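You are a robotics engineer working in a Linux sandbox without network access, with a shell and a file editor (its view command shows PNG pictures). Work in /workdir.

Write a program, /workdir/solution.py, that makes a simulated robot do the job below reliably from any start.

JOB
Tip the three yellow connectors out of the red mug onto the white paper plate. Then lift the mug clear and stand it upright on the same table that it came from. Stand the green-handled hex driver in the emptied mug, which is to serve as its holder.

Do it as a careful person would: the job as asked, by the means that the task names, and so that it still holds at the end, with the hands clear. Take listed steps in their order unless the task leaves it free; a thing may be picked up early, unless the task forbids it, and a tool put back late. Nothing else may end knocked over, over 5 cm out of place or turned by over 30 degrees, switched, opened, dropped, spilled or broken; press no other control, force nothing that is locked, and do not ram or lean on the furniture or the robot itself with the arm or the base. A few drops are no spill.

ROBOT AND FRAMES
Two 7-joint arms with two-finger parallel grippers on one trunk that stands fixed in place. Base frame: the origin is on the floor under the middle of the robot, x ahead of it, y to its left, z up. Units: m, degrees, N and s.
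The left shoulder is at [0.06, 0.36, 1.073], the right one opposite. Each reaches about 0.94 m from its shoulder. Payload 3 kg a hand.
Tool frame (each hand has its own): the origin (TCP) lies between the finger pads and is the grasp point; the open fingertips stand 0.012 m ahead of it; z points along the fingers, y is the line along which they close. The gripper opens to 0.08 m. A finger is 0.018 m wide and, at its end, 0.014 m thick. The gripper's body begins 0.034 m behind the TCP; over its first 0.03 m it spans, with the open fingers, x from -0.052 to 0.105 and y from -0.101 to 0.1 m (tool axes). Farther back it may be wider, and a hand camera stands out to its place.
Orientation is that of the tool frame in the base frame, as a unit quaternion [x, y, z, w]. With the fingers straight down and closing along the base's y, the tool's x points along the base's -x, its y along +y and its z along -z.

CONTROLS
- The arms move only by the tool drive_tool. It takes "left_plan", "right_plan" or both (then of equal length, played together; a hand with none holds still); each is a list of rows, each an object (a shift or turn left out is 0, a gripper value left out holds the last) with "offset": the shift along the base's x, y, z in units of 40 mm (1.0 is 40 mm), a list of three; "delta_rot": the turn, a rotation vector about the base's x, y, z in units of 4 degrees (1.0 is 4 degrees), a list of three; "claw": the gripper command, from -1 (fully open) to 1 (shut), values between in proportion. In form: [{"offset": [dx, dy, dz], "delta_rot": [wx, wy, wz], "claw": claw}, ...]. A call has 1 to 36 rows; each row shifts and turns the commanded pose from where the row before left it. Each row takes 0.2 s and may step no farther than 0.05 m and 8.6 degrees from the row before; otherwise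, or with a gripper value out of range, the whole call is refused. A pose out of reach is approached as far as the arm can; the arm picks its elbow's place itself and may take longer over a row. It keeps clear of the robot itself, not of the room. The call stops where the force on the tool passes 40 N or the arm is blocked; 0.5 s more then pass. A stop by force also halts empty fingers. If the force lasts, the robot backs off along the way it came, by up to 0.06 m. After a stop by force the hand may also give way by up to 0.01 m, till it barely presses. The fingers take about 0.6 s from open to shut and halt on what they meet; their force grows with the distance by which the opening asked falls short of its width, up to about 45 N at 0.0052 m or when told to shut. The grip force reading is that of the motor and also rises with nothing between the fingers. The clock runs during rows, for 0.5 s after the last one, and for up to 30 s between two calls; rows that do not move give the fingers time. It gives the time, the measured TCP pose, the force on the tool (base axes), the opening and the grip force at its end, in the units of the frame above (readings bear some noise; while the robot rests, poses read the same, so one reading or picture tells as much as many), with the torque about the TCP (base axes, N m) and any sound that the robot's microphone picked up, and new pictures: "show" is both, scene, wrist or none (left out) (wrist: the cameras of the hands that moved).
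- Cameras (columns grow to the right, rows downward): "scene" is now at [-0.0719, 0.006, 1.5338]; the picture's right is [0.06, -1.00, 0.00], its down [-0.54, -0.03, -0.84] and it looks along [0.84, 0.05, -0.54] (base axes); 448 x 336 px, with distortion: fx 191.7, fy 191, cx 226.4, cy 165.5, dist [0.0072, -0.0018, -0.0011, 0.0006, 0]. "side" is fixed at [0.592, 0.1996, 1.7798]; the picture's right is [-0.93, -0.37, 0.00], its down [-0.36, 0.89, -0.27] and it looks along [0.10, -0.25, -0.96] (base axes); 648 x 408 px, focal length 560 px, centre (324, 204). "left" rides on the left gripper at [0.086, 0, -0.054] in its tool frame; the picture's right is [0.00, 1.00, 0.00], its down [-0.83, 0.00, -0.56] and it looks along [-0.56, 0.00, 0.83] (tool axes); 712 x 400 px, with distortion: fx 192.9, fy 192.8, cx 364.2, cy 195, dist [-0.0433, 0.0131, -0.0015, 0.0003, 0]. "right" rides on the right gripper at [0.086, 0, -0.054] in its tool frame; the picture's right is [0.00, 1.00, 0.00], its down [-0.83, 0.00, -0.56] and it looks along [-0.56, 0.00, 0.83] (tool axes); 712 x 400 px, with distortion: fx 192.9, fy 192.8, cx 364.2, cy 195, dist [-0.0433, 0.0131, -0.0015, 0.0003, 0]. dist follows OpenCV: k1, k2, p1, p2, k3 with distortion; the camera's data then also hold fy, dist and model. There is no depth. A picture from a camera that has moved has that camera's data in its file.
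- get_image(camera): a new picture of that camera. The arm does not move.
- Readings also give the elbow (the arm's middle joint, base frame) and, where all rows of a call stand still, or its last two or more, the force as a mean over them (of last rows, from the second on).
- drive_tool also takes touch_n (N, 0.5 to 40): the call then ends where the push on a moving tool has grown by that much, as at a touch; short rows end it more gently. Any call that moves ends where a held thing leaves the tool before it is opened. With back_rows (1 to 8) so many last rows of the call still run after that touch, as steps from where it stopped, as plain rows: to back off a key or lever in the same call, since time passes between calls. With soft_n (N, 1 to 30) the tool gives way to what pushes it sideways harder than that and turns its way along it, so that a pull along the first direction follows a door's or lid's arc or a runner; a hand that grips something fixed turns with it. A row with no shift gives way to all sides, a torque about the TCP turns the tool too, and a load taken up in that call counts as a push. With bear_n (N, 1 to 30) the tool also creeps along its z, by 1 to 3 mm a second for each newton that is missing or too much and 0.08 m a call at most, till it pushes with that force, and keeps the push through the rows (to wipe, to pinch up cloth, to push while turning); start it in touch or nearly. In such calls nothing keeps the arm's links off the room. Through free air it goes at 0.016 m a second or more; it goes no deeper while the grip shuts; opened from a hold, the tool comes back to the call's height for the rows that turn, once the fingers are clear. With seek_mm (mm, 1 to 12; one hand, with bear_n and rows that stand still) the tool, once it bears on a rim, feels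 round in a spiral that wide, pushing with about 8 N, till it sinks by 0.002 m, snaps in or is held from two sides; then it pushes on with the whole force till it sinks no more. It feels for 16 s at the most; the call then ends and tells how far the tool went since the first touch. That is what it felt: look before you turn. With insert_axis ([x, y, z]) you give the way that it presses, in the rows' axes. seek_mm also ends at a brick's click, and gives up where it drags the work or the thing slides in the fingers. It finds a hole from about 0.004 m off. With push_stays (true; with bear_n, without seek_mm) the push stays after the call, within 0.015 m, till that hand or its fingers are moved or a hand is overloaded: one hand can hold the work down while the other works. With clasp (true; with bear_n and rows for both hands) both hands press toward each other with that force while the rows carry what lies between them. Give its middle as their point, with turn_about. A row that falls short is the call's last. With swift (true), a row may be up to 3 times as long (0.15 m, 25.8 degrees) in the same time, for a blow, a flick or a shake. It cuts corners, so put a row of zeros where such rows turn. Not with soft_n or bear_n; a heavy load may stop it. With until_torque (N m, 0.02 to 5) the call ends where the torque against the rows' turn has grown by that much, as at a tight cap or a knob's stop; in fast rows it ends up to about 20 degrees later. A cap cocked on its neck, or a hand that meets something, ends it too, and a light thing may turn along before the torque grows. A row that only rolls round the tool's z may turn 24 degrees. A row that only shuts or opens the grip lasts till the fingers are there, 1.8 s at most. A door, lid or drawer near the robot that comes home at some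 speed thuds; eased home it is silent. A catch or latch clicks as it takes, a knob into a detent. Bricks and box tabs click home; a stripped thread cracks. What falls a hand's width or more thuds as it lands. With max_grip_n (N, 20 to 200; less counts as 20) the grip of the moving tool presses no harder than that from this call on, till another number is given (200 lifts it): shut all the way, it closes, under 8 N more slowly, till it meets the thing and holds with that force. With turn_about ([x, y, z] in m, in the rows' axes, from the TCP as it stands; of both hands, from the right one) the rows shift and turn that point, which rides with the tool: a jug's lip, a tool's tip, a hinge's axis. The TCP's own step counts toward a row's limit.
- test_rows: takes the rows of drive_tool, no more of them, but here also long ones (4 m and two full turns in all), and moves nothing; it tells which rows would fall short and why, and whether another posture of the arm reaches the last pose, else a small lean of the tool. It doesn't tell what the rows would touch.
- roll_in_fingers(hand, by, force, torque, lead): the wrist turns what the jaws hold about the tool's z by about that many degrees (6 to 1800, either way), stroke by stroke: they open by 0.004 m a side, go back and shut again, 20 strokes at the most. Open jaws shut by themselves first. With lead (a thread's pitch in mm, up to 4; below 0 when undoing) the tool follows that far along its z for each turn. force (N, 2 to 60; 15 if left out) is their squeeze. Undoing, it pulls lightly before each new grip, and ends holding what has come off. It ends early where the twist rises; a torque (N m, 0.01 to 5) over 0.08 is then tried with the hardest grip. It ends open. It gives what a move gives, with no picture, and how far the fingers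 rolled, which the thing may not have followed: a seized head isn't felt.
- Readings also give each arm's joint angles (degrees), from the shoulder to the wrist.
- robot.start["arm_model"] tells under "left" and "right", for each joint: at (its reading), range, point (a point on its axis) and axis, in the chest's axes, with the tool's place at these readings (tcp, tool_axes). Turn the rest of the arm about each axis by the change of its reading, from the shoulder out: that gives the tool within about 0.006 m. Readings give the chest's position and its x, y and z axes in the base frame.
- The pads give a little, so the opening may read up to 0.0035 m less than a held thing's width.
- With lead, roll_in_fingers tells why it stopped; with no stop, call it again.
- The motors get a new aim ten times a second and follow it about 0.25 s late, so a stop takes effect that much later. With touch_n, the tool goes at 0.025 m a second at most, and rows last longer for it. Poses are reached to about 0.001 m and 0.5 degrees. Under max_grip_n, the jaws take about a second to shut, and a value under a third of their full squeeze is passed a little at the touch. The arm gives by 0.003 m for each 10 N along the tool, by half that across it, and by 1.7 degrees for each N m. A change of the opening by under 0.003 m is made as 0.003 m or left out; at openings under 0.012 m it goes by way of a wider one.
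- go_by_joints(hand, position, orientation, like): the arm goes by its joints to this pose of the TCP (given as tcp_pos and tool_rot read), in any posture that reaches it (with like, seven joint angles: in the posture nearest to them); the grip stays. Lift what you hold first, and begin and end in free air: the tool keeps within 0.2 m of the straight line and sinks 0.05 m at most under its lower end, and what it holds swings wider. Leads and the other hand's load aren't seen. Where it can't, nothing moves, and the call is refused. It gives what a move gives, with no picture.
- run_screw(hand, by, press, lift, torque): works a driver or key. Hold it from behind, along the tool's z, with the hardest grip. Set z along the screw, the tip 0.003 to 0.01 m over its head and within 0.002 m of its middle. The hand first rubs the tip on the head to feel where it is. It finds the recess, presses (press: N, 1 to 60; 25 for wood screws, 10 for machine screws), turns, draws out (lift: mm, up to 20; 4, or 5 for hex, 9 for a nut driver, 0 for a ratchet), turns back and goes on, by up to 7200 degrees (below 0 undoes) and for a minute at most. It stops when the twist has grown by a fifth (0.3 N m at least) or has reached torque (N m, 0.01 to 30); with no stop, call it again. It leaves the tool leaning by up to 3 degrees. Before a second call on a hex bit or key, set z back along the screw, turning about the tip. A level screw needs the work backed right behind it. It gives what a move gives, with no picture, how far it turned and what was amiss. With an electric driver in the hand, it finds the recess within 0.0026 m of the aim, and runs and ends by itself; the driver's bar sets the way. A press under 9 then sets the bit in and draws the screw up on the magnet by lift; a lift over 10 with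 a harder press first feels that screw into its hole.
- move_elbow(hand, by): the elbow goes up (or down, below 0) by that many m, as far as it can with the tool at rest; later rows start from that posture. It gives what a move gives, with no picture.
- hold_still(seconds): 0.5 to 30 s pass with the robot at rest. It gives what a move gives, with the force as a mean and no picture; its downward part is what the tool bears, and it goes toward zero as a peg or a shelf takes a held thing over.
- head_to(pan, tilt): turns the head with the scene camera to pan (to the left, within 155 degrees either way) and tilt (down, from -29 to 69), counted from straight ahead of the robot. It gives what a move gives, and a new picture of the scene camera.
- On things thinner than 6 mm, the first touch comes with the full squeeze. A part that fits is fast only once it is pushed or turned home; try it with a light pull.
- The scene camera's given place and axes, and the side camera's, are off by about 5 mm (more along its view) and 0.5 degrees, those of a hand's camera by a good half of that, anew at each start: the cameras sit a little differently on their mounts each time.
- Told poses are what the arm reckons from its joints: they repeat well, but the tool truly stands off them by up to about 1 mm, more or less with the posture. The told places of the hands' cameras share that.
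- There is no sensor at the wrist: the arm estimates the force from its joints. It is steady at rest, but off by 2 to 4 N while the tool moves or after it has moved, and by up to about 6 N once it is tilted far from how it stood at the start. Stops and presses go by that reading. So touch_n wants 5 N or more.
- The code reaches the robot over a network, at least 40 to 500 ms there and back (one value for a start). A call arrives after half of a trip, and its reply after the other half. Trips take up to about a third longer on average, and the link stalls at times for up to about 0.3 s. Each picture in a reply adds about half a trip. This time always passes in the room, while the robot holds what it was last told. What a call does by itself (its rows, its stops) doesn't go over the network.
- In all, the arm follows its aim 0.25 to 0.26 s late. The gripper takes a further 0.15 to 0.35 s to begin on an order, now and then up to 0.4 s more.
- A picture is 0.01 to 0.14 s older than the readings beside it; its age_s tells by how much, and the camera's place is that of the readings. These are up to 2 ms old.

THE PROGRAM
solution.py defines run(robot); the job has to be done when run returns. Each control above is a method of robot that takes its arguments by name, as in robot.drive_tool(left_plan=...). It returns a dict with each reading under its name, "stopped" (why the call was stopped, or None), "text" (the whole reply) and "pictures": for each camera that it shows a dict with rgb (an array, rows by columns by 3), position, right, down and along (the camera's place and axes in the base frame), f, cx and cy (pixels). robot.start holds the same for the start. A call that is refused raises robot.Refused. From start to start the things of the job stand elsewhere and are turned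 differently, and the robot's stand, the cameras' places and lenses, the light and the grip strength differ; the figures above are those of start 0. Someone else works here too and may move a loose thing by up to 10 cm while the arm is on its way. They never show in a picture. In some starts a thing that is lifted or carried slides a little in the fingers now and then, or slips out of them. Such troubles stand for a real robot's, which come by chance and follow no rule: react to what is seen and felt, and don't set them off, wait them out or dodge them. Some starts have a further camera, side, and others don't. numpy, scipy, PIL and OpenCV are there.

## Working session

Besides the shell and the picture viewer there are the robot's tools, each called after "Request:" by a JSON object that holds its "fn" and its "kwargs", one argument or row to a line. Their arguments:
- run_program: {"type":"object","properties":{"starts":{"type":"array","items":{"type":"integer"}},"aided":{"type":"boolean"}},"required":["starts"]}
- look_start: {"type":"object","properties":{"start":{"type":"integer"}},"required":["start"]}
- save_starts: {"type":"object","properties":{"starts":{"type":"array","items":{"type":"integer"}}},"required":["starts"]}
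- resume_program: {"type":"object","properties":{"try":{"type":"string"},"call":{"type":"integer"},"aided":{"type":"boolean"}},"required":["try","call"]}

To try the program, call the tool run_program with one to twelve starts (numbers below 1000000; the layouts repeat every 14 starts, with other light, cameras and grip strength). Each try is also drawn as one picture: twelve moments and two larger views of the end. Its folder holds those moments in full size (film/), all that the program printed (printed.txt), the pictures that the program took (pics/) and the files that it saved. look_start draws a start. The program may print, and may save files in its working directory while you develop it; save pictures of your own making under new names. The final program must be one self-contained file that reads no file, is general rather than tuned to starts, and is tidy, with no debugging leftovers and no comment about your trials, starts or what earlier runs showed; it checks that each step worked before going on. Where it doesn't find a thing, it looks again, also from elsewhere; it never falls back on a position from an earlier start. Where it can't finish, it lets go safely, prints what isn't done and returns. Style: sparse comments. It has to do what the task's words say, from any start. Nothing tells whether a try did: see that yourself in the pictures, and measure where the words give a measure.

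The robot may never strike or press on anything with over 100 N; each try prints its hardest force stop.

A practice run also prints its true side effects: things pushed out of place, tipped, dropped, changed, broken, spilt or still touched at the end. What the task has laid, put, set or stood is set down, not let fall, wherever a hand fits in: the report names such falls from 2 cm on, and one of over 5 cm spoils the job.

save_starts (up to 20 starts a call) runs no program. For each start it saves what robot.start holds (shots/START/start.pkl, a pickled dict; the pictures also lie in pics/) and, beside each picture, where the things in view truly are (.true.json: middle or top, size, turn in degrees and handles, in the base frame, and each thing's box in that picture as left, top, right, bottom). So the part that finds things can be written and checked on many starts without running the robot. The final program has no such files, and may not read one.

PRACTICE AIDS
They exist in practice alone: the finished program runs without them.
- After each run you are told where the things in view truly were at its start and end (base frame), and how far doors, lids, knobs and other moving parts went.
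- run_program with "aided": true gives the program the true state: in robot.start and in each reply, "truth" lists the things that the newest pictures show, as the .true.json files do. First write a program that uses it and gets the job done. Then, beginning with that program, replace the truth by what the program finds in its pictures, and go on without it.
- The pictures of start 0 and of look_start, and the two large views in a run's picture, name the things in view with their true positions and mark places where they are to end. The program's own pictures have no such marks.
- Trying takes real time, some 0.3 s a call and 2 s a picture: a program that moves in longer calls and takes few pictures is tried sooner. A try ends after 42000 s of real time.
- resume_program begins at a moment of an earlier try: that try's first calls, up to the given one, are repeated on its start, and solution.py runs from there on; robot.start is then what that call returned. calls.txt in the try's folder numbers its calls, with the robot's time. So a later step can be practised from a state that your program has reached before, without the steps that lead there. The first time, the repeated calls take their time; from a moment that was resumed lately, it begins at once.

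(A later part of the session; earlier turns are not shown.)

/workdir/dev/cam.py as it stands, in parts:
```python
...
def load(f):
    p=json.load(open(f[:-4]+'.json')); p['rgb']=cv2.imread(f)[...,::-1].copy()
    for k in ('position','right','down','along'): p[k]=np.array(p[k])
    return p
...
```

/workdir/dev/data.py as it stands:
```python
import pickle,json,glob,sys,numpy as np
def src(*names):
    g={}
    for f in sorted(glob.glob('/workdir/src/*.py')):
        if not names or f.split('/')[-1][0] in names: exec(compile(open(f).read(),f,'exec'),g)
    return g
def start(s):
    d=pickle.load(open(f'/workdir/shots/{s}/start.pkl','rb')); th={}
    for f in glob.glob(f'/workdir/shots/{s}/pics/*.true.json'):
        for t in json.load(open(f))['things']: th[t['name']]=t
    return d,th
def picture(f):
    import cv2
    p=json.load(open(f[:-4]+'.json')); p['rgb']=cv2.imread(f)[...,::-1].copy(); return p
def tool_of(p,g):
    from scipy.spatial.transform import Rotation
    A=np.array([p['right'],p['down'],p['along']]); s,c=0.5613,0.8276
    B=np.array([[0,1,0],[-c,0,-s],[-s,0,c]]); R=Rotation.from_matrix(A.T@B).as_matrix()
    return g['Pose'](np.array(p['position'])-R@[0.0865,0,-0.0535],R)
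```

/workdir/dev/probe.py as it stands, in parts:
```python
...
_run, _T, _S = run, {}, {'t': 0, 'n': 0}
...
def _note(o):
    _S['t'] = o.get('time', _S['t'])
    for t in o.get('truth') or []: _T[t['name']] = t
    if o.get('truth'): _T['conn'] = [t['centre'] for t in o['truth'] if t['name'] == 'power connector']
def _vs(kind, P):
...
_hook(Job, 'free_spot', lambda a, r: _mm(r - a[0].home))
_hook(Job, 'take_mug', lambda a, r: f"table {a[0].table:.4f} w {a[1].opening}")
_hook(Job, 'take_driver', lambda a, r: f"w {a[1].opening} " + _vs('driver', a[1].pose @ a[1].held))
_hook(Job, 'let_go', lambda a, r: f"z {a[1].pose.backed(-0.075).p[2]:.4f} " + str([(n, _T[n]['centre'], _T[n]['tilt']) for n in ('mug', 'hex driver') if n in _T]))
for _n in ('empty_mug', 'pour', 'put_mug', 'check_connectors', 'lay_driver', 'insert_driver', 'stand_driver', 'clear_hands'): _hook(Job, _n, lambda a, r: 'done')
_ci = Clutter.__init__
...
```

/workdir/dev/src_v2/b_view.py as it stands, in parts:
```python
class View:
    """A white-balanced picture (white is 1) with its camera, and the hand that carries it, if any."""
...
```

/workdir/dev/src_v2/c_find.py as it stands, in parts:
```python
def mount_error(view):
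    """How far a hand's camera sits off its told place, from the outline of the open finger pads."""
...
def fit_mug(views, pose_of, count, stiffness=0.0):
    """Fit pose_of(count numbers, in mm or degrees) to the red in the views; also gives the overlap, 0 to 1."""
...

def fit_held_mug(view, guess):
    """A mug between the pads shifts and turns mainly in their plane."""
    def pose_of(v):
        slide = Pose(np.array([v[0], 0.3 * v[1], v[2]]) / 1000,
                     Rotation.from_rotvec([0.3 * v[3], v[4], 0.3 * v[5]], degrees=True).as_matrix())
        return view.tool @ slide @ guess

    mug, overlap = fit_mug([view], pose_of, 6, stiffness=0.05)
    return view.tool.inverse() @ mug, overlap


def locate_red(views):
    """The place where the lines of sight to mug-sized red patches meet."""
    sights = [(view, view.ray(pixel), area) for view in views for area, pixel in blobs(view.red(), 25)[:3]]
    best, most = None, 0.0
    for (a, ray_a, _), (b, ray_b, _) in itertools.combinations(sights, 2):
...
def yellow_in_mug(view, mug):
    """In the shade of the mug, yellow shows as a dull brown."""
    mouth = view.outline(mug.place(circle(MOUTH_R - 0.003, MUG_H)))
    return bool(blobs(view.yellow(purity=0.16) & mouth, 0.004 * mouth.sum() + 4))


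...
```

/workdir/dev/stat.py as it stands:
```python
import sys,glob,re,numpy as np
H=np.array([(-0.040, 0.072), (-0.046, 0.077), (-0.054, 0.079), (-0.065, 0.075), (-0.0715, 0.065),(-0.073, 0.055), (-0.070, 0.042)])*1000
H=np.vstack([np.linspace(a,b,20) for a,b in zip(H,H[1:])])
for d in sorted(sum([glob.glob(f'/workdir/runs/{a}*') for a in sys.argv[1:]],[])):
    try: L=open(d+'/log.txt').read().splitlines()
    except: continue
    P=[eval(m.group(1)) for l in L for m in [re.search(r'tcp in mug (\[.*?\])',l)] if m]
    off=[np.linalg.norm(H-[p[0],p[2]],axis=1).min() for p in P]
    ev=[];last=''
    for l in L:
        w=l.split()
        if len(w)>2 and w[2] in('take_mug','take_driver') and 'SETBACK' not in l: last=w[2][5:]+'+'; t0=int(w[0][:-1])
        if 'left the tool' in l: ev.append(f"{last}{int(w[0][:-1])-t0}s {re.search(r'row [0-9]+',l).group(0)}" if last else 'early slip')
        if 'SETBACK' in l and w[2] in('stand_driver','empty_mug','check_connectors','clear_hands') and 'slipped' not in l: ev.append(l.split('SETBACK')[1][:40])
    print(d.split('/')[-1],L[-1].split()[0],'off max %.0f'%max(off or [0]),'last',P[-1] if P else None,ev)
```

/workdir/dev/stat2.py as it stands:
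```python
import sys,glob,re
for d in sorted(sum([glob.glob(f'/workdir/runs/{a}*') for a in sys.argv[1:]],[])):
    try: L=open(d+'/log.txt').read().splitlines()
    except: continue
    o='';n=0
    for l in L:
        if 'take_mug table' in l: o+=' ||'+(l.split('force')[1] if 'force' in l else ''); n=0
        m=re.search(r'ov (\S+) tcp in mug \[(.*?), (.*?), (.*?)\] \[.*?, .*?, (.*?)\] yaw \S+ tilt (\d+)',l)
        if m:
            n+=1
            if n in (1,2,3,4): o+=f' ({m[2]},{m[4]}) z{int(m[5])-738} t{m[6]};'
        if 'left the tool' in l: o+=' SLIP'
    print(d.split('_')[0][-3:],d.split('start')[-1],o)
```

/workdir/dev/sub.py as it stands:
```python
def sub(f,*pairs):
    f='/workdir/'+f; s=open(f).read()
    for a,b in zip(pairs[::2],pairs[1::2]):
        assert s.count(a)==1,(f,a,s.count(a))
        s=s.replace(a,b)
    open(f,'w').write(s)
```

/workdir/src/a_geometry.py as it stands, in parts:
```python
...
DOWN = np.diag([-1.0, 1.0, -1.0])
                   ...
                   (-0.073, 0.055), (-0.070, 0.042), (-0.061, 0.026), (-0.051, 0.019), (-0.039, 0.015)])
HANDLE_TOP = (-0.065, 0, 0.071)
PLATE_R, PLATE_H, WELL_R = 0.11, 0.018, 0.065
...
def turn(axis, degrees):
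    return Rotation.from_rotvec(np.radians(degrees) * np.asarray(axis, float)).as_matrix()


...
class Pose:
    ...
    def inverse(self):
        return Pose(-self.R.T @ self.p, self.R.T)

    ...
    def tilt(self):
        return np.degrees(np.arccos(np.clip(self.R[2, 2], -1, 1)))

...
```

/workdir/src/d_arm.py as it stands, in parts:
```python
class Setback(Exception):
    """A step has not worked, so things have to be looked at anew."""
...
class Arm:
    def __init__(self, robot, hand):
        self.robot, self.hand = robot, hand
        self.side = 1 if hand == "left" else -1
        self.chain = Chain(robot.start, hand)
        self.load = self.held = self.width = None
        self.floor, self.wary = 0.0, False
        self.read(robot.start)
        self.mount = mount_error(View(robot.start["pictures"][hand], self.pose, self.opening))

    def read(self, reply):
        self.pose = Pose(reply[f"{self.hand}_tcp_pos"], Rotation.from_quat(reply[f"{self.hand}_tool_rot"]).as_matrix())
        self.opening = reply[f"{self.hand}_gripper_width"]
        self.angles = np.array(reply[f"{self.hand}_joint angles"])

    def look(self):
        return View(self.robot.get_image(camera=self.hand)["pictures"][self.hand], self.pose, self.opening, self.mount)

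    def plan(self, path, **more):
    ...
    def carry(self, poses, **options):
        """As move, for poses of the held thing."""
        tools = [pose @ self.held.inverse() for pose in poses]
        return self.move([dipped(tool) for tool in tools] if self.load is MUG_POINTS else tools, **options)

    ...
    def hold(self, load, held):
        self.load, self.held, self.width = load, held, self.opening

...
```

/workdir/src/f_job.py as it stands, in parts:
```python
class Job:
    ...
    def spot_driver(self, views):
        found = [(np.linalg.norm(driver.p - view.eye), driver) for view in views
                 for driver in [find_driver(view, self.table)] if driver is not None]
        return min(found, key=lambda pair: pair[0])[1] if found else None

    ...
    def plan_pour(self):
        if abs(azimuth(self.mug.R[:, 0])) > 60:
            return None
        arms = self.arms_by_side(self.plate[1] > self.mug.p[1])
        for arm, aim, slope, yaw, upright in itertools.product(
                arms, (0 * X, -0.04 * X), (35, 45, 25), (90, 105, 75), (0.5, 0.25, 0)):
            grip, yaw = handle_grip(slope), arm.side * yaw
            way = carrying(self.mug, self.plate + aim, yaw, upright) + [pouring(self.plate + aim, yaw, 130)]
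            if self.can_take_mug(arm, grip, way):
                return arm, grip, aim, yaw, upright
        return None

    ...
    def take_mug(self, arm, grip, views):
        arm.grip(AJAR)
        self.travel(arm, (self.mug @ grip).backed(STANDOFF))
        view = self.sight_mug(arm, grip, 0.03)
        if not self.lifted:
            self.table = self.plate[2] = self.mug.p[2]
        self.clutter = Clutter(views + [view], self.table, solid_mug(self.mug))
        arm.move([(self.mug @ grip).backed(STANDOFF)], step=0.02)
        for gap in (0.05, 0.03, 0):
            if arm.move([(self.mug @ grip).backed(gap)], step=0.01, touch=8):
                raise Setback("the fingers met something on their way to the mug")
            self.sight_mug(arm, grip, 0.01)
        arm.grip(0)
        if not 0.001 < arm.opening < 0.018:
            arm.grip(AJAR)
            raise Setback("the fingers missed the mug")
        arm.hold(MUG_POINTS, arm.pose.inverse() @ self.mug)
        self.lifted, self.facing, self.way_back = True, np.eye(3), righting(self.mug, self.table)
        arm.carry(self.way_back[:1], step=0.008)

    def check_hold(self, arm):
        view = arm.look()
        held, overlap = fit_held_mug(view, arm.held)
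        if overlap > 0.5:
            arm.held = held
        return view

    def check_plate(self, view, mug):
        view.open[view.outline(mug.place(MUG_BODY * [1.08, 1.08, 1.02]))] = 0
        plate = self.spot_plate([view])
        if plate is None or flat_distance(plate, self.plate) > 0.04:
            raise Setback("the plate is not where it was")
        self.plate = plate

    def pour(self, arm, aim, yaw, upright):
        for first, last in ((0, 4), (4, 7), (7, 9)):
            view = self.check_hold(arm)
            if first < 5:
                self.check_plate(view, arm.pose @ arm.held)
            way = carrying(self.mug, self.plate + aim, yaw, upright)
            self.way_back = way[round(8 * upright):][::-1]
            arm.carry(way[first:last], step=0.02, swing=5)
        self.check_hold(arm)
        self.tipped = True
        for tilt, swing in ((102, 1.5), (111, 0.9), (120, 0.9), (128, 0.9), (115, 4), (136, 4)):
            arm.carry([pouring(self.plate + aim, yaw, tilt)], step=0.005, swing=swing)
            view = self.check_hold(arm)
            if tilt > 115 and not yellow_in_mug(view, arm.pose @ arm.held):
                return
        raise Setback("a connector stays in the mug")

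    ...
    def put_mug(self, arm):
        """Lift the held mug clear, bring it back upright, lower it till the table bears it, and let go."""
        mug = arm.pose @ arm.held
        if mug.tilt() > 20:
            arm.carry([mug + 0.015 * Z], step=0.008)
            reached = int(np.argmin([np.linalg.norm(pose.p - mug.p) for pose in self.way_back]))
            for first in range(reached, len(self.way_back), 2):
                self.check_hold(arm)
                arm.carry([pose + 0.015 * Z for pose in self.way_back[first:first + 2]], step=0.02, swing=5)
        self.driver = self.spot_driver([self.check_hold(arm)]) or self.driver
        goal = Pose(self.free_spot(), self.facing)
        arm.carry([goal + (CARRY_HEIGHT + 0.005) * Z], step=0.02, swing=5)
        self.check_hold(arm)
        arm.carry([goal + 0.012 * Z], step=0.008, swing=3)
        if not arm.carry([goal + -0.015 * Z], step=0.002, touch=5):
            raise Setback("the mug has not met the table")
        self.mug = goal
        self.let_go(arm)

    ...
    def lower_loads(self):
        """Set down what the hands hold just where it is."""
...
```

```bash
cd /workdir && for d in runs/024_*; do grep -h GRIP $d/log.txt | cut -d' ' -f4- | sed "s/\$/ @${d: -3}/"; done | sort | cut -c1-140
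```

```text
-0.056 0.069 35: true tcp -57.4 69.8 force 21.3 w 0.0138 tilt 4 fit 1 tcp [-58, -1, 73] @126
-0.056 0.069 35: true tcp -58.8 70.4 force 24.4 w 0.0139 tilt 3 fit 1 tcp [-57, -1, 73] @121
-0.056 0.069 35: true tcp -58.9 70.2 force 20.8 w 0.0138 tilt 6 fit 3 tcp [-57, -1, 72] @103
-0.056 0.069 35: true tcp -59.3 69.9 force 22.3 w 0.0151 tilt 13 fit 10 tcp [-63, -2, 77] @137
-0.056 0.071 35: true tcp -58.0 72.5 force 24.9 w 0.0139 tilt 1 fit 3 tcp [-57, -1, 74] @121
-0.056 0.071 35: true tcp -58.2 72.2 force 20.8 w 0.0138 tilt 1 fit 2 tcp [-58, -1, 74] @126
-0.056 0.071 35: true tcp -58.3 72.3 force 21.1 w 0.0139 tilt 0 fit 3 tcp [-57, -1, 75] @103
-0.056 0.071 35: true tcp -58.8 72.0 force 21.7 w 0.014 tilt 2 fit 2 tcp [-57, -2, 74] @137
-0.058 0.068 35: true tcp -59.5 69.0 force 21.1 w 0.0138 tilt 2 fit 1 tcp [-59, -1, 70] @126
-0.058 0.068 35: true tcp -60.1 69.0 force 20.4 w 0.0138 tilt 2 fit 1 tcp [-59, -1, 71] @103
-0.058 0.068 35: true tcp -60.8 69.0 force 25.2 w 0.0136 tilt 0 fit 3 tcp [-59, -1, 70] @121
-0.058 0.068 35: true tcp -61.2 68.7 force 21.9 w 0.0137 tilt 13 fit 9 tcp [-58, -2, 71] @137
-0.058 0.071 25: true tcp -59.7 68.6 force 22.2 w 0.0137 tilt 1 fit 2 tcp [-59, -1, 72] @137
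-0.058 0.071 25: true tcp -59.7 69.3 force 25.0 w 0.0139 tilt 0 fit 3 tcp [-58, -1, 71] @121
-0.058 0.071 25: true tcp -59.8 71.3 force 21.1 w 0.0137 tilt 2 fit 1 tcp [-57, 0, 71] @103
-0.058 0.071 25: true tcp -60.2 70.9 force 20.9 w 0.0138 tilt 1 fit 2 tcp [-59, -1, 72] @126
-0.058 0.071 35: true tcp -59.6 72.0 force 20.6 w 0.0138 tilt 0 fit 2 tcp [-60, -1, 73] @126
-0.058 0.071 35: true tcp -60.4 72.4 force 25.0 w 0.0139 tilt 0 fit 3 tcp [-59, -1, 74] @121
-0.058 0.071 35: true tcp -60.9 72.0 force 21.3 w 0.0139 tilt 1 fit 1 tcp [-60, -1, 72] @103
-0.058 0.071 35: true tcp -61.1 71.5 force 22.2 w 0.014 tilt 6 fit 3 tcp [-60, 4, 89] @137
-0.058 0.073 30: true tcp -59.9 73.3 force 21.2 w 0.0138 tilt 1 fit 2 tcp [-59, -1, 73] @126
-0.058 0.073 30: true tcp -60.5 74.2 force 24.4 w 0.0139 tilt 0 fit 2 tcp [-60, -1, 74] @121
-0.058 0.073 30: true tcp -60.6 73.5 force 21.3 w 0.0139 tilt 0 fit 2 tcp [-58, -1, 73] @103
-0.058 0.073 30: true tcp -60.8 73.5 force 21.7 w 0.014 tilt 1 fit 2 tcp [-59, -2, 75] @137
-0.058 0.073 35: true tcp -59.9 74.0 force 20.9 w 0.014 tilt 1 fit 2 tcp [-60, -1, 76] @126
-0.058 0.073 35: true tcp -60.1 74.1 force 24.6 w 0.0139 tilt 2 fit 2 tcp [-59, -1, 74] @121
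-0.058 0.073 35: true tcp -60.8 73.9 force 20.9 w 0.014 tilt 2 fit 1 tcp [-58, -1, 74] @103
-0.058 0.073 35: true tcp -61.0 74.1 force 21.9 w 0.014 tilt 0 fit 3 tcp [-59, -2, 77] @137
-0.058 0.073 40: true tcp -59.8 74.3 force 20.2 w 0.014 tilt 2 fit 1 tcp [-59, -1, 75] @126
-0.058 0.073 40: true tcp -60.2 75.0 force 25.3 w 0.0139 tilt 0 fit 4 tcp [-58, -1, 74] @121
-0.058 0.073 40: true tcp -60.4 74.1 force 21.8 w 0.014 tilt 4 fit 2 tcp [-59, -1, 76] @137
-0.058 0.073 40: true tcp -60.9 74.4 force 20.4 w 0.014 tilt 3 fit 1 tcp [-59, 1, 76] @103
-0.059 0.072 35: true tcp -60.9 72.9 force 20.8 w 0.0138 tilt 5 fit 2 tcp [-60, -1, 73] @126
-0.059 0.072 35: true tcp -61.2 72.9 force 20.9 w 0.0139 tilt 1 fit 2 tcp [-59, -1, 73] @103
-0.059 0.072 35: true tcp -61.2 73.6 force 24.9 w 0.0139 tilt 0 fit 3 tcp [-60, -1, 74] @121
-0.059 0.072 35: true tcp -61.5 72.9 force 21.7 w 0.014 tilt 0 fit 2 tcp [-60, -2, 73] @137
-0.06 0.07 35: true tcp -61.8 70.7 force 20.9 w 0.0138 tilt 4 fit 2 tcp [-61, -2, 73] @126
-0.06 0.07 35: true tcp -62.2 71.0 force 21.7 w 0.014 tilt 6 fit 4 tcp [-61, -2, 74] @137
-0.06 0.07 35: true tcp -62.3 71.0 force 21.1 w 0.0139 tilt 16 fit 14 tcp [-60, 0, 72] @103
-0.06 0.07 35: true tcp -62.6 71.5 force 24.6 w 0.0139 tilt 1 fit 2 tcp [-61, -1, 72] @121
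-0.06 0.073 35: true tcp -61.7 73.7 force 21.4 w 0.0138 tilt 6 fit 3 tcp [-61, 0, 75] @126
-0.06 0.073 35: true tcp -62.3 74.4 force 24.6 w 0.0139 tilt 1 fit 2 tcp [-61, -1, 75] @121
-0.06 0.073 35: true tcp -62.6 73.9 force 22.0 w 0.014 tilt 3 fit 1 tcp [-61, -2, 76] @137
-0.06 0.073 35: true tcp -62.6 74.2 force 20.8 w 0.0139 tilt 6 fit 4 tcp [-61, 1, 76] @103
-0.061 0.072 35: true tcp -62.9 72.9 force 21.0 w 0.0138 tilt 1 fit 2 tcp [-62, -1, 74] @126
-0.061 0.072 35: true tcp -63.0 73.5 force 24.5 w 0.0139 tilt 1 fit 2 tcp [-62, -1, 74] @121
-0.061 0.072 35: true tcp -63.4 72.9 force 22.1 w 0.014 tilt 6 fit 4 tcp [-61, 0, 75] @137
-0.061 0.072 35: true tcp -63.6 73.0 force 20.7 w 0.0139 tilt 8 fit 6 tcp [-62, -1, 73] @103
```

```bash
cd /workdir && python3 - <<'E'
import glob,re,numpy as np
rows=[]
for d in sorted(sum([glob.glob(f'runs/{a}*') for a in ('011','012','013','015','018','019','021')],[])):
    L=open(d+'/log.txt').read()
    for m in re.finditer(r'fit_held_mug ov (\S+) tcp in mug \[(.*?), (.*?), (.*?)\]',L):
        if int(m[2])<0: rows.append((float(m[1]),np.hypot(int(m[2])+65,int(m[4])-71),d[5:]))
r=[x for x in rows if '145' not in x[2]]
print(len(r),np.percentile([x[0] for x in r],[0,0.5,2,10,50]),np.percentile([x[1] for x in r],[50,90,99,100]))
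print(sorted(r)[:8])
E
cat > dev/t12.py <<'E'
from data import *
import time
g=src('a','b','c','d','e'); globals().update(g)
d=pickle.load(open('/workdir/shots/5/start.pkl','rb'))
P='/workdir/runs/021_start145/pics/'
p0=picture(P+'000_right.png'); mount=mount_error(View(p0,tool_of(p0,g),0.08))
held=Pose((-0.065,0,0.071),turn(Y,35-90)@DOWN@turn(Z,180)).inverse()
for n in ('021','023','026','028','033','036','043'):
    p=picture(P+n+'_right.png'); t=tool_of(p,g); v=View(p,t,0.014,mount); o=n; t0=time.time()
    fits=[fit_held_mug(v,Pose(np.zeros(3),turn(Y,a))@held) for a in (0,-20,20,-40,40)]
    for h,ov in fits: o+=f' | {ov:.2f} {np.round(h.inverse().p[::2]*1000).astype(int)} t{(t@h).tilt():.0f}'
    held=max(fits,key=lambda f:f[1])[0]; print(o,f'{time.time()-t0:.1f}s')
E
cd dev && python3 t12.py
```

```text
657 [0.61   0.6528 0.6912 0.75   0.8   ] [2.         4.12310563 5.65685425 8.60232527]
[(0.61, np.float64(5.385164807134504), '012_start110'), (0.62, np.float64(5.385164807134504), '012_start110'), (0.63, np.float64(3.605551275463989), '012_start110'), (0.65, np.float64(4.47213595499958), '012_start110'), (0.66, np.float64(3.605551275463989), '012_start110'), (0.66, np.float64(5.0990195135927845), '011_start105'), (0.67, np.float64(3.1622776601683795), '012_start110'), (0.68, np.float64(2.23606797749979), '012_start110')]
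021 | 0.70 [-61  89] t2 | 0.70 [-61  89] t2 | 0.25 [-64  67] t15 | 0.49 [-75 119] t13 | 0.05 [-68  70] t37 2.0s
023 | 0.74 [-64  88] t16 | 0.75 [-65  88] t18 | 0.53 [-58  71] t2 | 0.78 [-64  88] t17 | 0.26 [-62  63] t14 2.1s
026 | 0.76 [-66  89] t55 | 0.76 [-67  89] t57 | 0.71 [-61  84] t46 | 0.82 [-65  88] t53 | 0.52 [-57  65] t31 1.5s
028 | 0.38 [-62 129] t67 | 0.43 [-77 152] t78 | 0.34 [-58 102] t59 | 0.27 [-54  60] t169 | 0.76 [-59  94] t53 1.1s
033 | 0.73 [-59  95] t69 | 0.37 [-57 111] t76 | 0.30 [-62  85] t66 | 0.39 [-62 134] t84 | 0.14 [-66  74] t54 2.0s
036 | 0.69 [-57  95] t69 | 0.30 [-55 112] t84 | 0.69 [-57  95] t69 | 0.32 [-59 135] t92 | 0.17 [-68  78] t61 2.2s
043 | 0.58 [-53 105] t72 | 0.12 [-54 104] t99 | 0.13 [-60  94] t75 | 0.17 [-57 120] t111 | 0.00 [-58  59] t84 2.5s
```

```bash
cd /workdir && python3 - <<'E'
import sys; sys.path.insert(0,'dev')
from sub import sub
sub('src/a_geometry.py','HANDLE_TOP = (-0.065, 0, 0.071)','HANDLE_TOP = (-0.058, 0, 0.071)')
sub('src/c_find.py',
'''def fit_held_mug(view, guess):
    """A mug between the pads shifts and turns mainly in their plane."""
    def pose_of(v):
        slide = Pose(np.array([v[0], 0.3 * v[1], v[2]]) / 1000,
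                     Rotation.from_rotvec([0.3 * v[3], v[4], 0.3 * v[5]], degrees=True).as_matrix())
        return view.tool @ slide @ guess

    mug, overlap = fit_mug([view], pose_of, 6, stiffness=0.05)
    return view.tool.inverse() @ mug, overlap
''','''def fit_held_mug(view, guess):
    """A mug between the pads shifts and turns mainly in their plane."""
    def pose_of(v):
        slide = Pose(np.array([v[0], 0.3 * v[1], v[2]]) / 1000,
                     Rotation.from_rotvec([0.3 * v[3], v[4] + swing, 0.3 * v[5]], degrees=True).as_matrix())
        return view.tool @ slide @ guess

    fits = []
    for swing in (0, -20, 20, -40, 40):
        fits.append(fit_mug([view], pose_of, 6, stiffness=0.05))
        if fits[-1][1] > 0.65:
            break
    mug, overlap = max(fits, key=lambda fit: fit[1])
    return view.tool.inverse() @ mug, overlap
''')
sub('src/d_arm.py',
'self.load = self.held = self.width = None','self.load = self.held = self.pinch = self.width = self.view = None',
'''        return View(self.robot.get_image(camera=self.hand)["pictures"][self.hand], self.pose, self.opening, self.mount)
''','''        picture = self.robot.get_image(camera=self.hand)["pictures"][self.hand]
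        self.view = View(picture, self.pose, self.opening, self.mount)
        return self.view
''',
'self.load, self.held, self.width = load, held, self.opening','self.load, self.held, self.pinch, self.width = load, held, held.inverse().p, self.opening')
sub('src/f_job.py',
'(35, 45, 25), (90, 105, 75)','(33, 42, 25), (90, 105, 75)',
'''        arm.carry(self.way_back[:1], step=0.008)

    def check_hold(self, arm):
        view = arm.look()
        held, overlap = fit_held_mug(view, arm.held)
        if overlap > 0.5:
            arm.held = held
        return view
''','''        arm.carry(self.way_back[:1], step=0.008)
        if not self.check_hold(arm):
            self.lower_loads()
            raise Setback("the mug has slid in the fingers")

    def check_hold(self, arm):
        """Measure how the mug sits in the fingers, and tell whether they still have it about where they took it."""
        held, overlap = fit_held_mug(arm.look(), arm.held)
        if overlap < 0.5:
            return False
        arm.held = held
        return np.linalg.norm(held.inverse().p - arm.pinch) < 0.012
''',
'''            view = self.check_hold(arm)
            if first < 5:
                self.check_plate(view, arm.pose @ arm.held)
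''','''            if first < 5:
                self.check_plate(arm.view, arm.pose @ arm.held)
''',
'''            arm.carry(way[first:last], step=0.02, swing=5)
        self.check_hold(arm)
''','''            arm.carry(way[first:last], step=0.02, swing=5)
            if not self.check_hold(arm):
                raise Setback("the mug has slid in the fingers")
''',
'''            view = self.check_hold(arm)
            if tilt > 115 and not yellow_in_mug(view, arm.pose @ arm.held):
''','''            self.check_hold(arm)
            if tilt > 115 and not yellow_in_mug(arm.view, arm.pose @ arm.held):
''',
'''        self.driver = self.spot_driver([self.check_hold(arm)]) or self.driver
''','''        self.check_hold(arm)
        self.driver = self.spot_driver([arm.view]) or self.driver
''')
sub('dev/probe.py',"w {a[1].opening}\")\n_hook(Job, 'take_driver'","w {a[1].opening} force {_S.get(a[1].hand)}\")\n_hook(Job, 'take_driver'",
"    _S['t'] = o.get('time', _S['t'])\n","    _S['t'] = o.get('time', _S['t'])\n    for h in ('left', 'right'): _S[h] = o.get(h + '_grip_force', _S.get(h))\n",
"'stand_driver', 'clear_hands')","'stand_driver', 'clear_hands', 'lower_loads')")
E
./build.sh probe
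```

```text
1316 solution.py
```

Request:
{"fn": "run_program", "kwargs": {
  "starts": [145,137,146,147,148,149,150,151,152,153,154,155]
}}

```text
start 145: the program ran to its end; ended at 147 s after 90 calls; force stops 0; side effects: none; picture: runs/025_start145/film.png
truly, at the start (base frame, m): mug middle [0.642, -0.03, 0.787], turned 180.0 degrees; paper plate middle [0.669, -0.229, 0.749], turned 95.0 degrees; power connector middle [0.646, -0.038, 0.751], turned 0.0 degrees; power connector middle [0.674, -0.038, 0.751], turned 0.0 degrees; power connector middle [0.66, -0.015, 0.751], turned 0.0 degrees; second window-side table top top [0.925, 0.313, 0.74], turned -88.0 degrees; hex driver middle [0.621, 0.374, 0.748], turned -4.0 degrees
truly, at the end (base frame, m): mug middle [0.638, -0.03, 0.787], turned -178.0 degrees; paper plate middle [0.669, -0.229, 0.749], turned 95.0 degrees; power connector middle [0.685, -0.258, 0.749], turned 133.0 degrees; power connector middle [0.674, -0.214, 0.749], turned 73.0 degrees; power connector middle [0.647, -0.248, 0.749], turned -31.0 degrees; second window-side table top top [0.925, 0.313, 0.74], turned -88.0 degrees; hex driver middle [0.657, -0.045, 0.82], turned 91.0 degrees; tool pouch middle [0.887, -0.077, 0.791], turned 90.0 degrees

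start 137: the program ran to its end; ended at 172 s after 117 calls; force stops 0; side effects: none; picture: runs/025_start137/film.png
truly, at the start (base frame, m): mug middle [0.642, 0.02, 0.787], turned 180.0 degrees; paper plate middle [0.727, -0.301, 0.749], turned -72.0 degrees; power connector middle [0.646, 0.012, 0.751], turned 0.0 degrees; power connector middle [0.674, 0.012, 0.751], turned 0.0 degrees; power connector middle [0.66, 0.035, 0.751], turned 0.0 degrees; second window-side table top top [0.925, 0.363, 0.74], turned -88.0 degrees; hex driver middle [0.831, 0.28, 0.748], turned -100.0 degrees
truly, at the end (base frame, m): mug middle [0.64, 0.019, 0.787], turned -178.0 degrees; paper plate middle [0.727, -0.301, 0.749], turned -72.0 degrees; power connector middle [0.711, -0.318, 0.749], turned -85.0 degrees; power connector middle [0.739, -0.325, 0.749], turned 76.0 degrees; power connector middle [0.724, -0.281, 0.749], turned -135.0 degrees; second window-side table top top [0.925, 0.363, 0.74], turned -88.0 degrees; hex driver middle [0.659, 0.004, 0.82], turned 89.0 degrees; tool pouch middle [0.887, -0.027, 0.791], turned 90.0 degrees
Setback: it slipped out of the fingers

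start 146: the program ran to its end; ended at 189 s after 110 calls; force stops 0; side effects: none; picture: runs/025_start146/film.png
truly, at the start (base frame, m): mug middle [0.642, 0.02, 0.787], turned 180.0 degrees; paper plate middle [0.685, -0.198, 0.749], turned 99.0 degrees; power connector middle [0.646, 0.012, 0.751], turned 0.0 degrees; power connector middle [0.674, 0.012, 0.751], turned 0.0 degrees; power connector middle [0.66, 0.035, 0.751], turned 0.0 degrees; second window-side table top top [0.925, 0.363, 0.74], turned -88.0 degrees; hex driver middle [0.608, 0.324, 0.748], turned -62.0 degrees; tool pouch middle [0.887, -0.027, 0.791], turned 90.0 degrees
truly, at the end (base frame, m): mug middle [0.643, 0.021, 0.787], turned -180.0 degrees; paper plate middle [0.685, -0.198, 0.749], turned 99.0 degrees; power connector middle [0.692, -0.215, 0.749], turned -66.0 degrees; power connector middle [0.703, -0.196, 0.749], turned 51.0 degrees; power connector middle [0.669, -0.169, 0.749], turned -24.0 degrees; second window-side table top top [0.925, 0.363, 0.74], turned -88.0 degrees; hex driver middle [0.662, 0.006, 0.82], turned 87.0 degrees; tool pouch middle [0.887, -0.027, 0.791], turned 90.0 degrees
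Setback: the driver is not where it was

start 147: the program ran to its end; ended at 141 s after 90 calls; force stops 0; side effects: none; picture: runs/025_start147/film.png
truly, at the start (base frame, m): mug middle [0.642, 0.02, 0.787], turned 180.0 degrees; paper plate middle [0.68, -0.243, 0.749], turned -83.0 degrees; power connector middle [0.646, 0.012, 0.751], turned 0.0 degrees; power connector middle [0.674, 0.012, 0.751], turned 0.0 degrees; power connector middle [0.66, 0.035, 0.751], turned 0.0 degrees; second window-side table top top [0.925, 0.363, 0.74], turned -88.0 degrees; hex driver middle [0.754, 0.215, 0.748], turned -124.0 degrees
truly, at the end (base frame, m): mug middle [0.641, 0.021, 0.787], turned -179.0 degrees; paper plate middle [0.68, -0.243, 0.749], turned -83.0 degrees; power connector middle [0.677, -0.266, 0.749], turned -145.0 degrees; power connector middle [0.693, -0.252, 0.749], turned -62.0 degrees; power connector middle [0.651, -0.215, 0.753], turned 133.0 degrees; second window-side table top top [0.925, 0.363, 0.74], turned -88.0 degrees; hex driver middle [0.66, 0.006, 0.82], turned 88.0 degrees; tool pouch middle [0.887, -0.027, 0.791], turned 90.0 degrees

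start 148: the program ran to its end; ended at 166 s after 114 calls; force stops 0; side effects: none; picture: runs/025_start148/film.png
truly, at the start (base frame, m): mug middle [0.642, 0.02, 0.787], turned 180.0 degrees; paper plate middle [0.674, -0.313, 0.749], turned 176.0 degrees; power connector middle [0.646, 0.012, 0.751], turned 0.0 degrees; power connector middle [0.674, 0.012, 0.751], turned 0.0 degrees; power connector middle [0.66, 0.035, 0.751], turned 0.0 degrees; second window-side table top top [0.925, 0.363, 0.74], turned -88.0 degrees; hex driver middle [0.751, 0.114, 0.748], turned -91.0 degrees
truly, at the end (base frame, m): mug middle [0.628, 0.011, 0.787], turned -179.0 degrees; paper plate middle [0.674, -0.313, 0.749], turned 176.0 degrees; power connector middle [0.64, -0.328, 0.753], turned -104.0 degrees; power connector middle [0.686, -0.351, 0.749], turned 133.0 degrees; power connector middle [0.687, -0.3, 0.749], turned -8.0 degrees; second window-side table top top [0.925, 0.363, 0.74], turned -88.0 degrees; hex driver middle [0.647, -0.004, 0.82], turned 86.0 degrees; tool pouch middle [0.887, -0.027, 0.791], turned 90.0 degrees
Setback: the driver is not where it was

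start 149: the program ran to its end; ended at 293 s after 194 calls; force stops 0; side effects: none; picture: runs/025_start149/film.png
truly, at the start (base frame, m): mug middle [0.642, 0.07, 0.787], turned 180.0 degrees; paper plate middle [0.662, -0.206, 0.749], turned 4.0 degrees; power connector middle [0.646, 0.062, 0.751], turned 0.0 degrees; power connector middle [0.674, 0.062, 0.751], turned 0.0 degrees; power connector middle [0.66, 0.085, 0.751], turned 0.0 degrees; second window-side table top top [0.925, 0.413, 0.74], turned -88.0 degrees; hex driver middle [0.79, 0.397, 0.748], turned 42.0 degrees
truly, at the end (base frame, m): mug middle [0.643, 0.07, 0.787], turned -179.0 degrees; paper plate middle [0.662, -0.206, 0.749], turned 4.0 degrees; power connector middle [0.679, -0.227, 0.749], turned -124.0 degrees; power connector middle [0.66, -0.197, 0.753], turned 108.0 degrees; power connector middle [0.634, -0.201, 0.753], turned -130.0 degrees; second window-side table top top [0.925, 0.413, 0.74], turned -88.0 degrees; hex driver middle [0.666, 0.056, 0.821], turned 91.0 degrees; tool pouch middle [0.887, 0.023, 0.791], turned 90.0 degrees
Setback: it slipped out of the fingers
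Setback: it slipped out of the fingers
Setback: it slipped out of the fingers
Setback: it slipped out of the fingers

start 150: the program ran to its end; ended at 266 s after 159 calls; force stops 0; side effects: none; picture: runs/025_start150/film.png
truly, at the start (base frame, m): mug middle [0.692, 0.07, 0.787], turned 180.0 degrees; paper plate middle [0.748, -0.133, 0.749], turned 3.0 degrees; power connector middle [0.696, 0.062, 0.751], turned 0.0 degrees; power connector middle [0.724, 0.062, 0.751], turned 0.0 degrees; power connector middle [0.71, 0.085, 0.751], turned 0.0 degrees; second window-side table top top [0.975, 0.413, 0.74], turned -88.0 degrees; hex driver middle [0.84, 0.206, 0.748], turned 13.0 degrees
truly, at the end (base frame, m): mug middle [0.689, 0.065, 0.787], turned -180.0 degrees; paper plate middle [0.748, -0.133, 0.749], turned 3.0 degrees; power connector middle [0.733, -0.142, 0.753], turned 172.0 degrees; power connector middle [0.752, -0.124, 0.749], turned 19.0 degrees; power connector middle [0.722, -0.128, 0.753], turned 66.0 degrees; second window-side table top top [0.975, 0.413, 0.74], turned -88.0 degrees; hex driver middle [0.707, 0.05, 0.82], turned 89.0 degrees; tool pouch middle [0.937, 0.023, 0.791], turned 90.0 degrees
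Setback: the driver is not where it was
Setback: the hand met something above the driver
Setback: the driver is not where it was

start 151: the program ran to its end; ended at 187 s after 116 calls; force stops 0; side effects: none; picture: runs/025_start151/film.png
truly, at the start (base frame, m): mug middle [0.642, 0.02, 0.787], turned 180.0 degrees; paper plate middle [0.727, -0.301, 0.749], turned -72.0 degrees; power connector middle [0.646, 0.012, 0.751], turned 0.0 degrees; power connector middle [0.674, 0.012, 0.751], turned 0.0 degrees; power connector middle [0.66, 0.035, 0.751], turned 0.0 degrees; second window-side table top top [0.925, 0.363, 0.74], turned -88.0 degrees; hex driver middle [0.831, 0.28, 0.748], turned -100.0 degrees
truly, at the end (base frame, m): mug middle [0.637, 0.018, 0.787], turned -177.0 degrees; paper plate middle [0.727, -0.302, 0.749], turned -72.0 degrees; power connector middle [0.719, -0.322, 0.749], turned 69.0 degrees; power connector middle [0.75, -0.307, 0.749], turned 62.0 degrees; power connector middle [0.713, -0.296, 0.749], turned 17.0 degrees; second window-side table top top [0.925, 0.363, 0.74], turned -88.0 degrees; hex driver middle [0.657, 0.004, 0.82], turned 89.0 degrees; tool pouch middle [0.887, -0.027, 0.791], turned 90.0 degrees
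Setback: it slipped out of the fingers

start 152: the program ran to its end; ended at 177 s after 109 calls; force stops 0; side effects: none; picture: runs/025_start152/film.png
truly, at the start (base frame, m): mug middle [0.642, -0.03, 0.787], turned 180.0 degrees; paper plate middle [0.7, -0.296, 0.749], turned -90.0 degrees; power connector middle [0.646, -0.038, 0.751], turned 0.0 degrees; power connector middle [0.674, -0.038, 0.751], turned 0.0 degrees; power connector middle [0.66, -0.015, 0.751], turned 0.0 degrees; second window-side table top top [0.925, 0.313, 0.74], turned -88.0 degrees; hex driver middle [0.837, 0.125, 0.748], turned 43.0 degrees; slim can middle [0.782, 0.466, 0.807], turned 55.0 degrees
truly, at the end (base frame, m): mug middle [0.608, -0.012, 0.787], turned 179.0 degrees; paper plate middle [0.7, -0.296, 0.749], turned -90.0 degrees; power connector middle [0.681, -0.299, 0.753], turned -30.0 degrees; power connector middle [0.701, -0.284, 0.753], turned 156.0 degrees; power connector middle [0.733, -0.314, 0.749], turned 64.0 degrees; second window-side table top top [0.925, 0.313, 0.74], turned -88.0 degrees; hex driver middle [0.633, -0.027, 0.821], turned 91.0 degrees; tool pouch middle [0.887, -0.077, 0.791], turned 90.0 degrees
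Setback: the fingers missed the mug

start 153: the program ran to its end; ended at 215 s after 142 calls; force stops 0; side effects: none; picture: runs/025_start153/film.png
truly, at the start (base frame, m): mug middle [0.642, 0.02, 0.787], turned 180.0 degrees; paper plate middle [0.678, -0.297, 0.749], turned 165.0 degrees; power connector middle [0.646, 0.012, 0.751], turned 0.0 degrees; power connector middle [0.674, 0.012, 0.751], turned 0.0 degrees; power connector middle [0.66, 0.035, 0.751], turned 0.0 degrees; second window-side table top top [0.925, 0.363, 0.74], turned -88.0 degrees; hex driver middle [0.742, 0.219, 0.748], turned 40.0 degrees
truly, at the end (base frame, m): mug middle [0.641, 0.02, 0.787], turned -178.0 degrees; paper plate middle [0.678, -0.297, 0.749], turned 165.0 degrees; power connector middle [0.675, -0.321, 0.749], turned 46.0 degrees; power connector middle [0.681, -0.293, 0.749], turned -90.0 degrees; power connector middle [0.652, -0.266, 0.749], turned -107.0 degrees; second window-side table top top [0.925, 0.363, 0.74], turned -88.0 degrees; hex driver middle [0.66, 0.005, 0.82], turned 86.0 degrees; tool pouch middle [0.887, -0.027, 0.791], turned 90.0 degrees
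Setback: it slipped out of the fingers
Setback: it slipped out of the fingers

start 154: the program ran to its end; ended at 208 s after 122 calls; force stops 0; side effects: none; picture: runs/025_start154/film.png
truly, at the start (base frame, m): mug middle [0.692, 0.07, 0.787], turned 180.0 degrees; paper plate middle [0.712, -0.14, 0.749], turned -76.0 degrees; power connector middle [0.696, 0.062, 0.751], turned 0.0 degrees; power connector middle [0.724, 0.062, 0.751], turned 0.0 degrees; power connector middle [0.71, 0.085, 0.751], turned 0.0 degrees; second window-side table top top [0.975, 0.413, 0.74], turned -88.0 degrees; hex driver middle [0.811, 0.21, 0.748], turned -59.0 degrees; slim can middle [0.832, 0.566, 0.807], turned 55.0 degrees
truly, at the end (base frame, m): mug middle [0.69, 0.073, 0.787], turned 179.0 degrees; paper plate middle [0.712, -0.141, 0.749], turned -76.0 degrees; power connector middle [0.7, -0.165, 0.749], turned 68.0 degrees; power connector middle [0.697, -0.138, 0.753], turned 76.0 degrees; power connector middle [0.727, -0.16, 0.753], turned -10.0 degrees; second window-side table top top [0.975, 0.413, 0.74], turned -88.0 degrees; hex driver middle [0.707, 0.057, 0.82], turned 91.0 degrees; tool pouch middle [0.937, 0.023, 0.791], turned 90.0 degrees
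Setback: the mug has slid in the fingers

start 155: the program ran to its end; ended at 185 s after 114 calls; force stops 0; side effects: none; picture: runs/025_start155/film.png
truly, at the start (base frame, m): mug middle [0.642, -0.03, 0.787], turned 180.0 degrees; paper plate middle [0.735, -0.366, 0.749], turned 95.0 degrees; power connector middle [0.646, -0.038, 0.751], turned 0.0 degrees; power connector middle [0.674, -0.038, 0.751], turned 0.0 degrees; power connector middle [0.66, -0.015, 0.751], turned 0.0 degrees; second window-side table top top [0.925, 0.313, 0.74], turned -88.0 degrees; hex driver middle [0.762, 0.095, 0.748], turned 143.0 degrees
truly, at the end (base frame, m): mug middle [0.641, -0.031, 0.787], turned -178.0 degrees; paper plate middle [0.735, -0.366, 0.749], turned 95.0 degrees; power connector middle [0.744, -0.371, 0.749], turned 52.0 degrees; power connector middle [0.719, -0.369, 0.749], turned 65.0 degrees; power connector middle [0.692, -0.409, 0.749], turned 70.0 degrees; second window-side table top top [0.925, 0.313, 0.74], turned -88.0 degrees; hex driver middle [0.659, -0.046, 0.82], turned 89.0 degrees; tool pouch middle [0.887, -0.077, 0.791], turned 90.0 degrees
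Setback: no arm can tip the mug over the plate
Setback: the driver is not where it was
```

```bash
cd /workdir && python3 dev/stat.py 025; python3 dev/stat2.py 025 | cut -c1-250
```

```text
025_start137 172s off max 5 last [-60, -2, 73] ['driver+1s row 1']
025_start145 146s off max 6 last [-59, -2, 74] []
025_start146 188s off max 5 last [-59, 1, 74] [' the driver is not where it was']
025_start147 140s off max 6 last [-59, -1, 74] []
025_start148 166s off max 5 last [-64, -2, 75] [' the driver is not where it was']
025_start149 293s off max 5 last [-59, -1, 73] ['driver+1s row 4', 'driver+1s row 5', 'driver+2s row 5', 'driver+41s row 4']
025_start150 266s off max 7 last [-58, -1, 72] [' the driver is not where it was', ' the hand met something above the driver', ' the driver is not where it was']
025_start151 186s off max 68 last [-72, -2, 74] ['driver+2s row 4']
025_start152 176s off max 7 last [-59, 1, 73] [' the fingers missed the mug']
025_start153 214s off max 6 last [-59, -2, 74] ['driver+1s row 4', 'driver+1s row 4']
025_start154 207s off max 7 last [-59, 1, 73] [' the mug has slid in the fingers']
025_start155 185s off max 4 last [-60, -1, 73] [' no arm can tip the mug over the plate', ' the driver is not where it was']
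025 137  (-59,74) z28 t3; || 22.2 (1.2) (-59,74) z22 t7; (-60,74) z53 t46; (-60,73) z77 t95; (-60,72) z87 t102; SLIP
025 145  (-59,73) z32 t3; || 36.3 (1.3) (-59,74) z31 t1; (-60,73) z56 t46; (-60,71) z80 t95; (-59,71) z90 t102;
025 146  (-59,73) z31 t2; || 29.2 (1.3) (-59,74) z32 t1; (-61,73) z55 t47; (-60,71) z79 t95; (-60,71) z89 t102;
025 147  (-58,73) z28 t3; || 30.8 (1.2) (-58,73) z29 t1; (-60,72) z53 t47; (-60,71) z76 t95; (-59,71) z87 t102;
025 148  (-58,72) z27 t3; || 44.7 (1.3) (-63,74) z13 t17; (-64,75) z50 t47; (-63,75) z75 t94; (-64,75) z85 t102;
025 149  (-60,73) z28 t2; || 43.4 (1.1) (-59,74) z29 t1; (-60,74) z53 t47; (-60,72) z77 t95; (-60,71) z87 t102; SLIP SLIP SLIP SLIP
025 150  (-58,72) z28 t2; || 39.8 (1.2) (-58,72) z29 t0; (-59,73) z51 t46; (-58,71) z76 t95; (-57,70) z87 t102;
025 151  (-58,73) z28 t3; || 20.9 (1.2) (-59,74) z30 t1; (-60,74) z54 t47; (-58,71) z74 t93; (-60,75) z74 t93; SLIP
025 152  (-59,72) z27 t2; || 24.6 (1.1) (-59,72) z27 t0; (-60,72) z52 t46; (-59,72) z75 t95; (-59,70) z86 t102;
025 153  (-59,73) z28 t3; || 23.0 (1.2) (-58,73) z29 t0; (-59,73) z53 t48; (-59,71) z76 t95; (-59,72) z87 t102; SLIP SLIP
025 154  (-59,70) z29 t2; || 22.0 (1.1) (-59,70) z31 t0; (-63,78) z52 t61; (-62,81) z69 t64; (-60,72) z33 t36; || 22.1 (1.2) (-59,73) z30 t0; (-60,73) z54 t46; (-59,70) z78 t95; (-59,71) z86 t100;
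025 155  (-59,74) z32 t2; || 25.1 (1.2) (-59,76) z33 t2; (-60,75) z57 t47; (-60,76) z75 t92; (-60,76) z92 t103;
```

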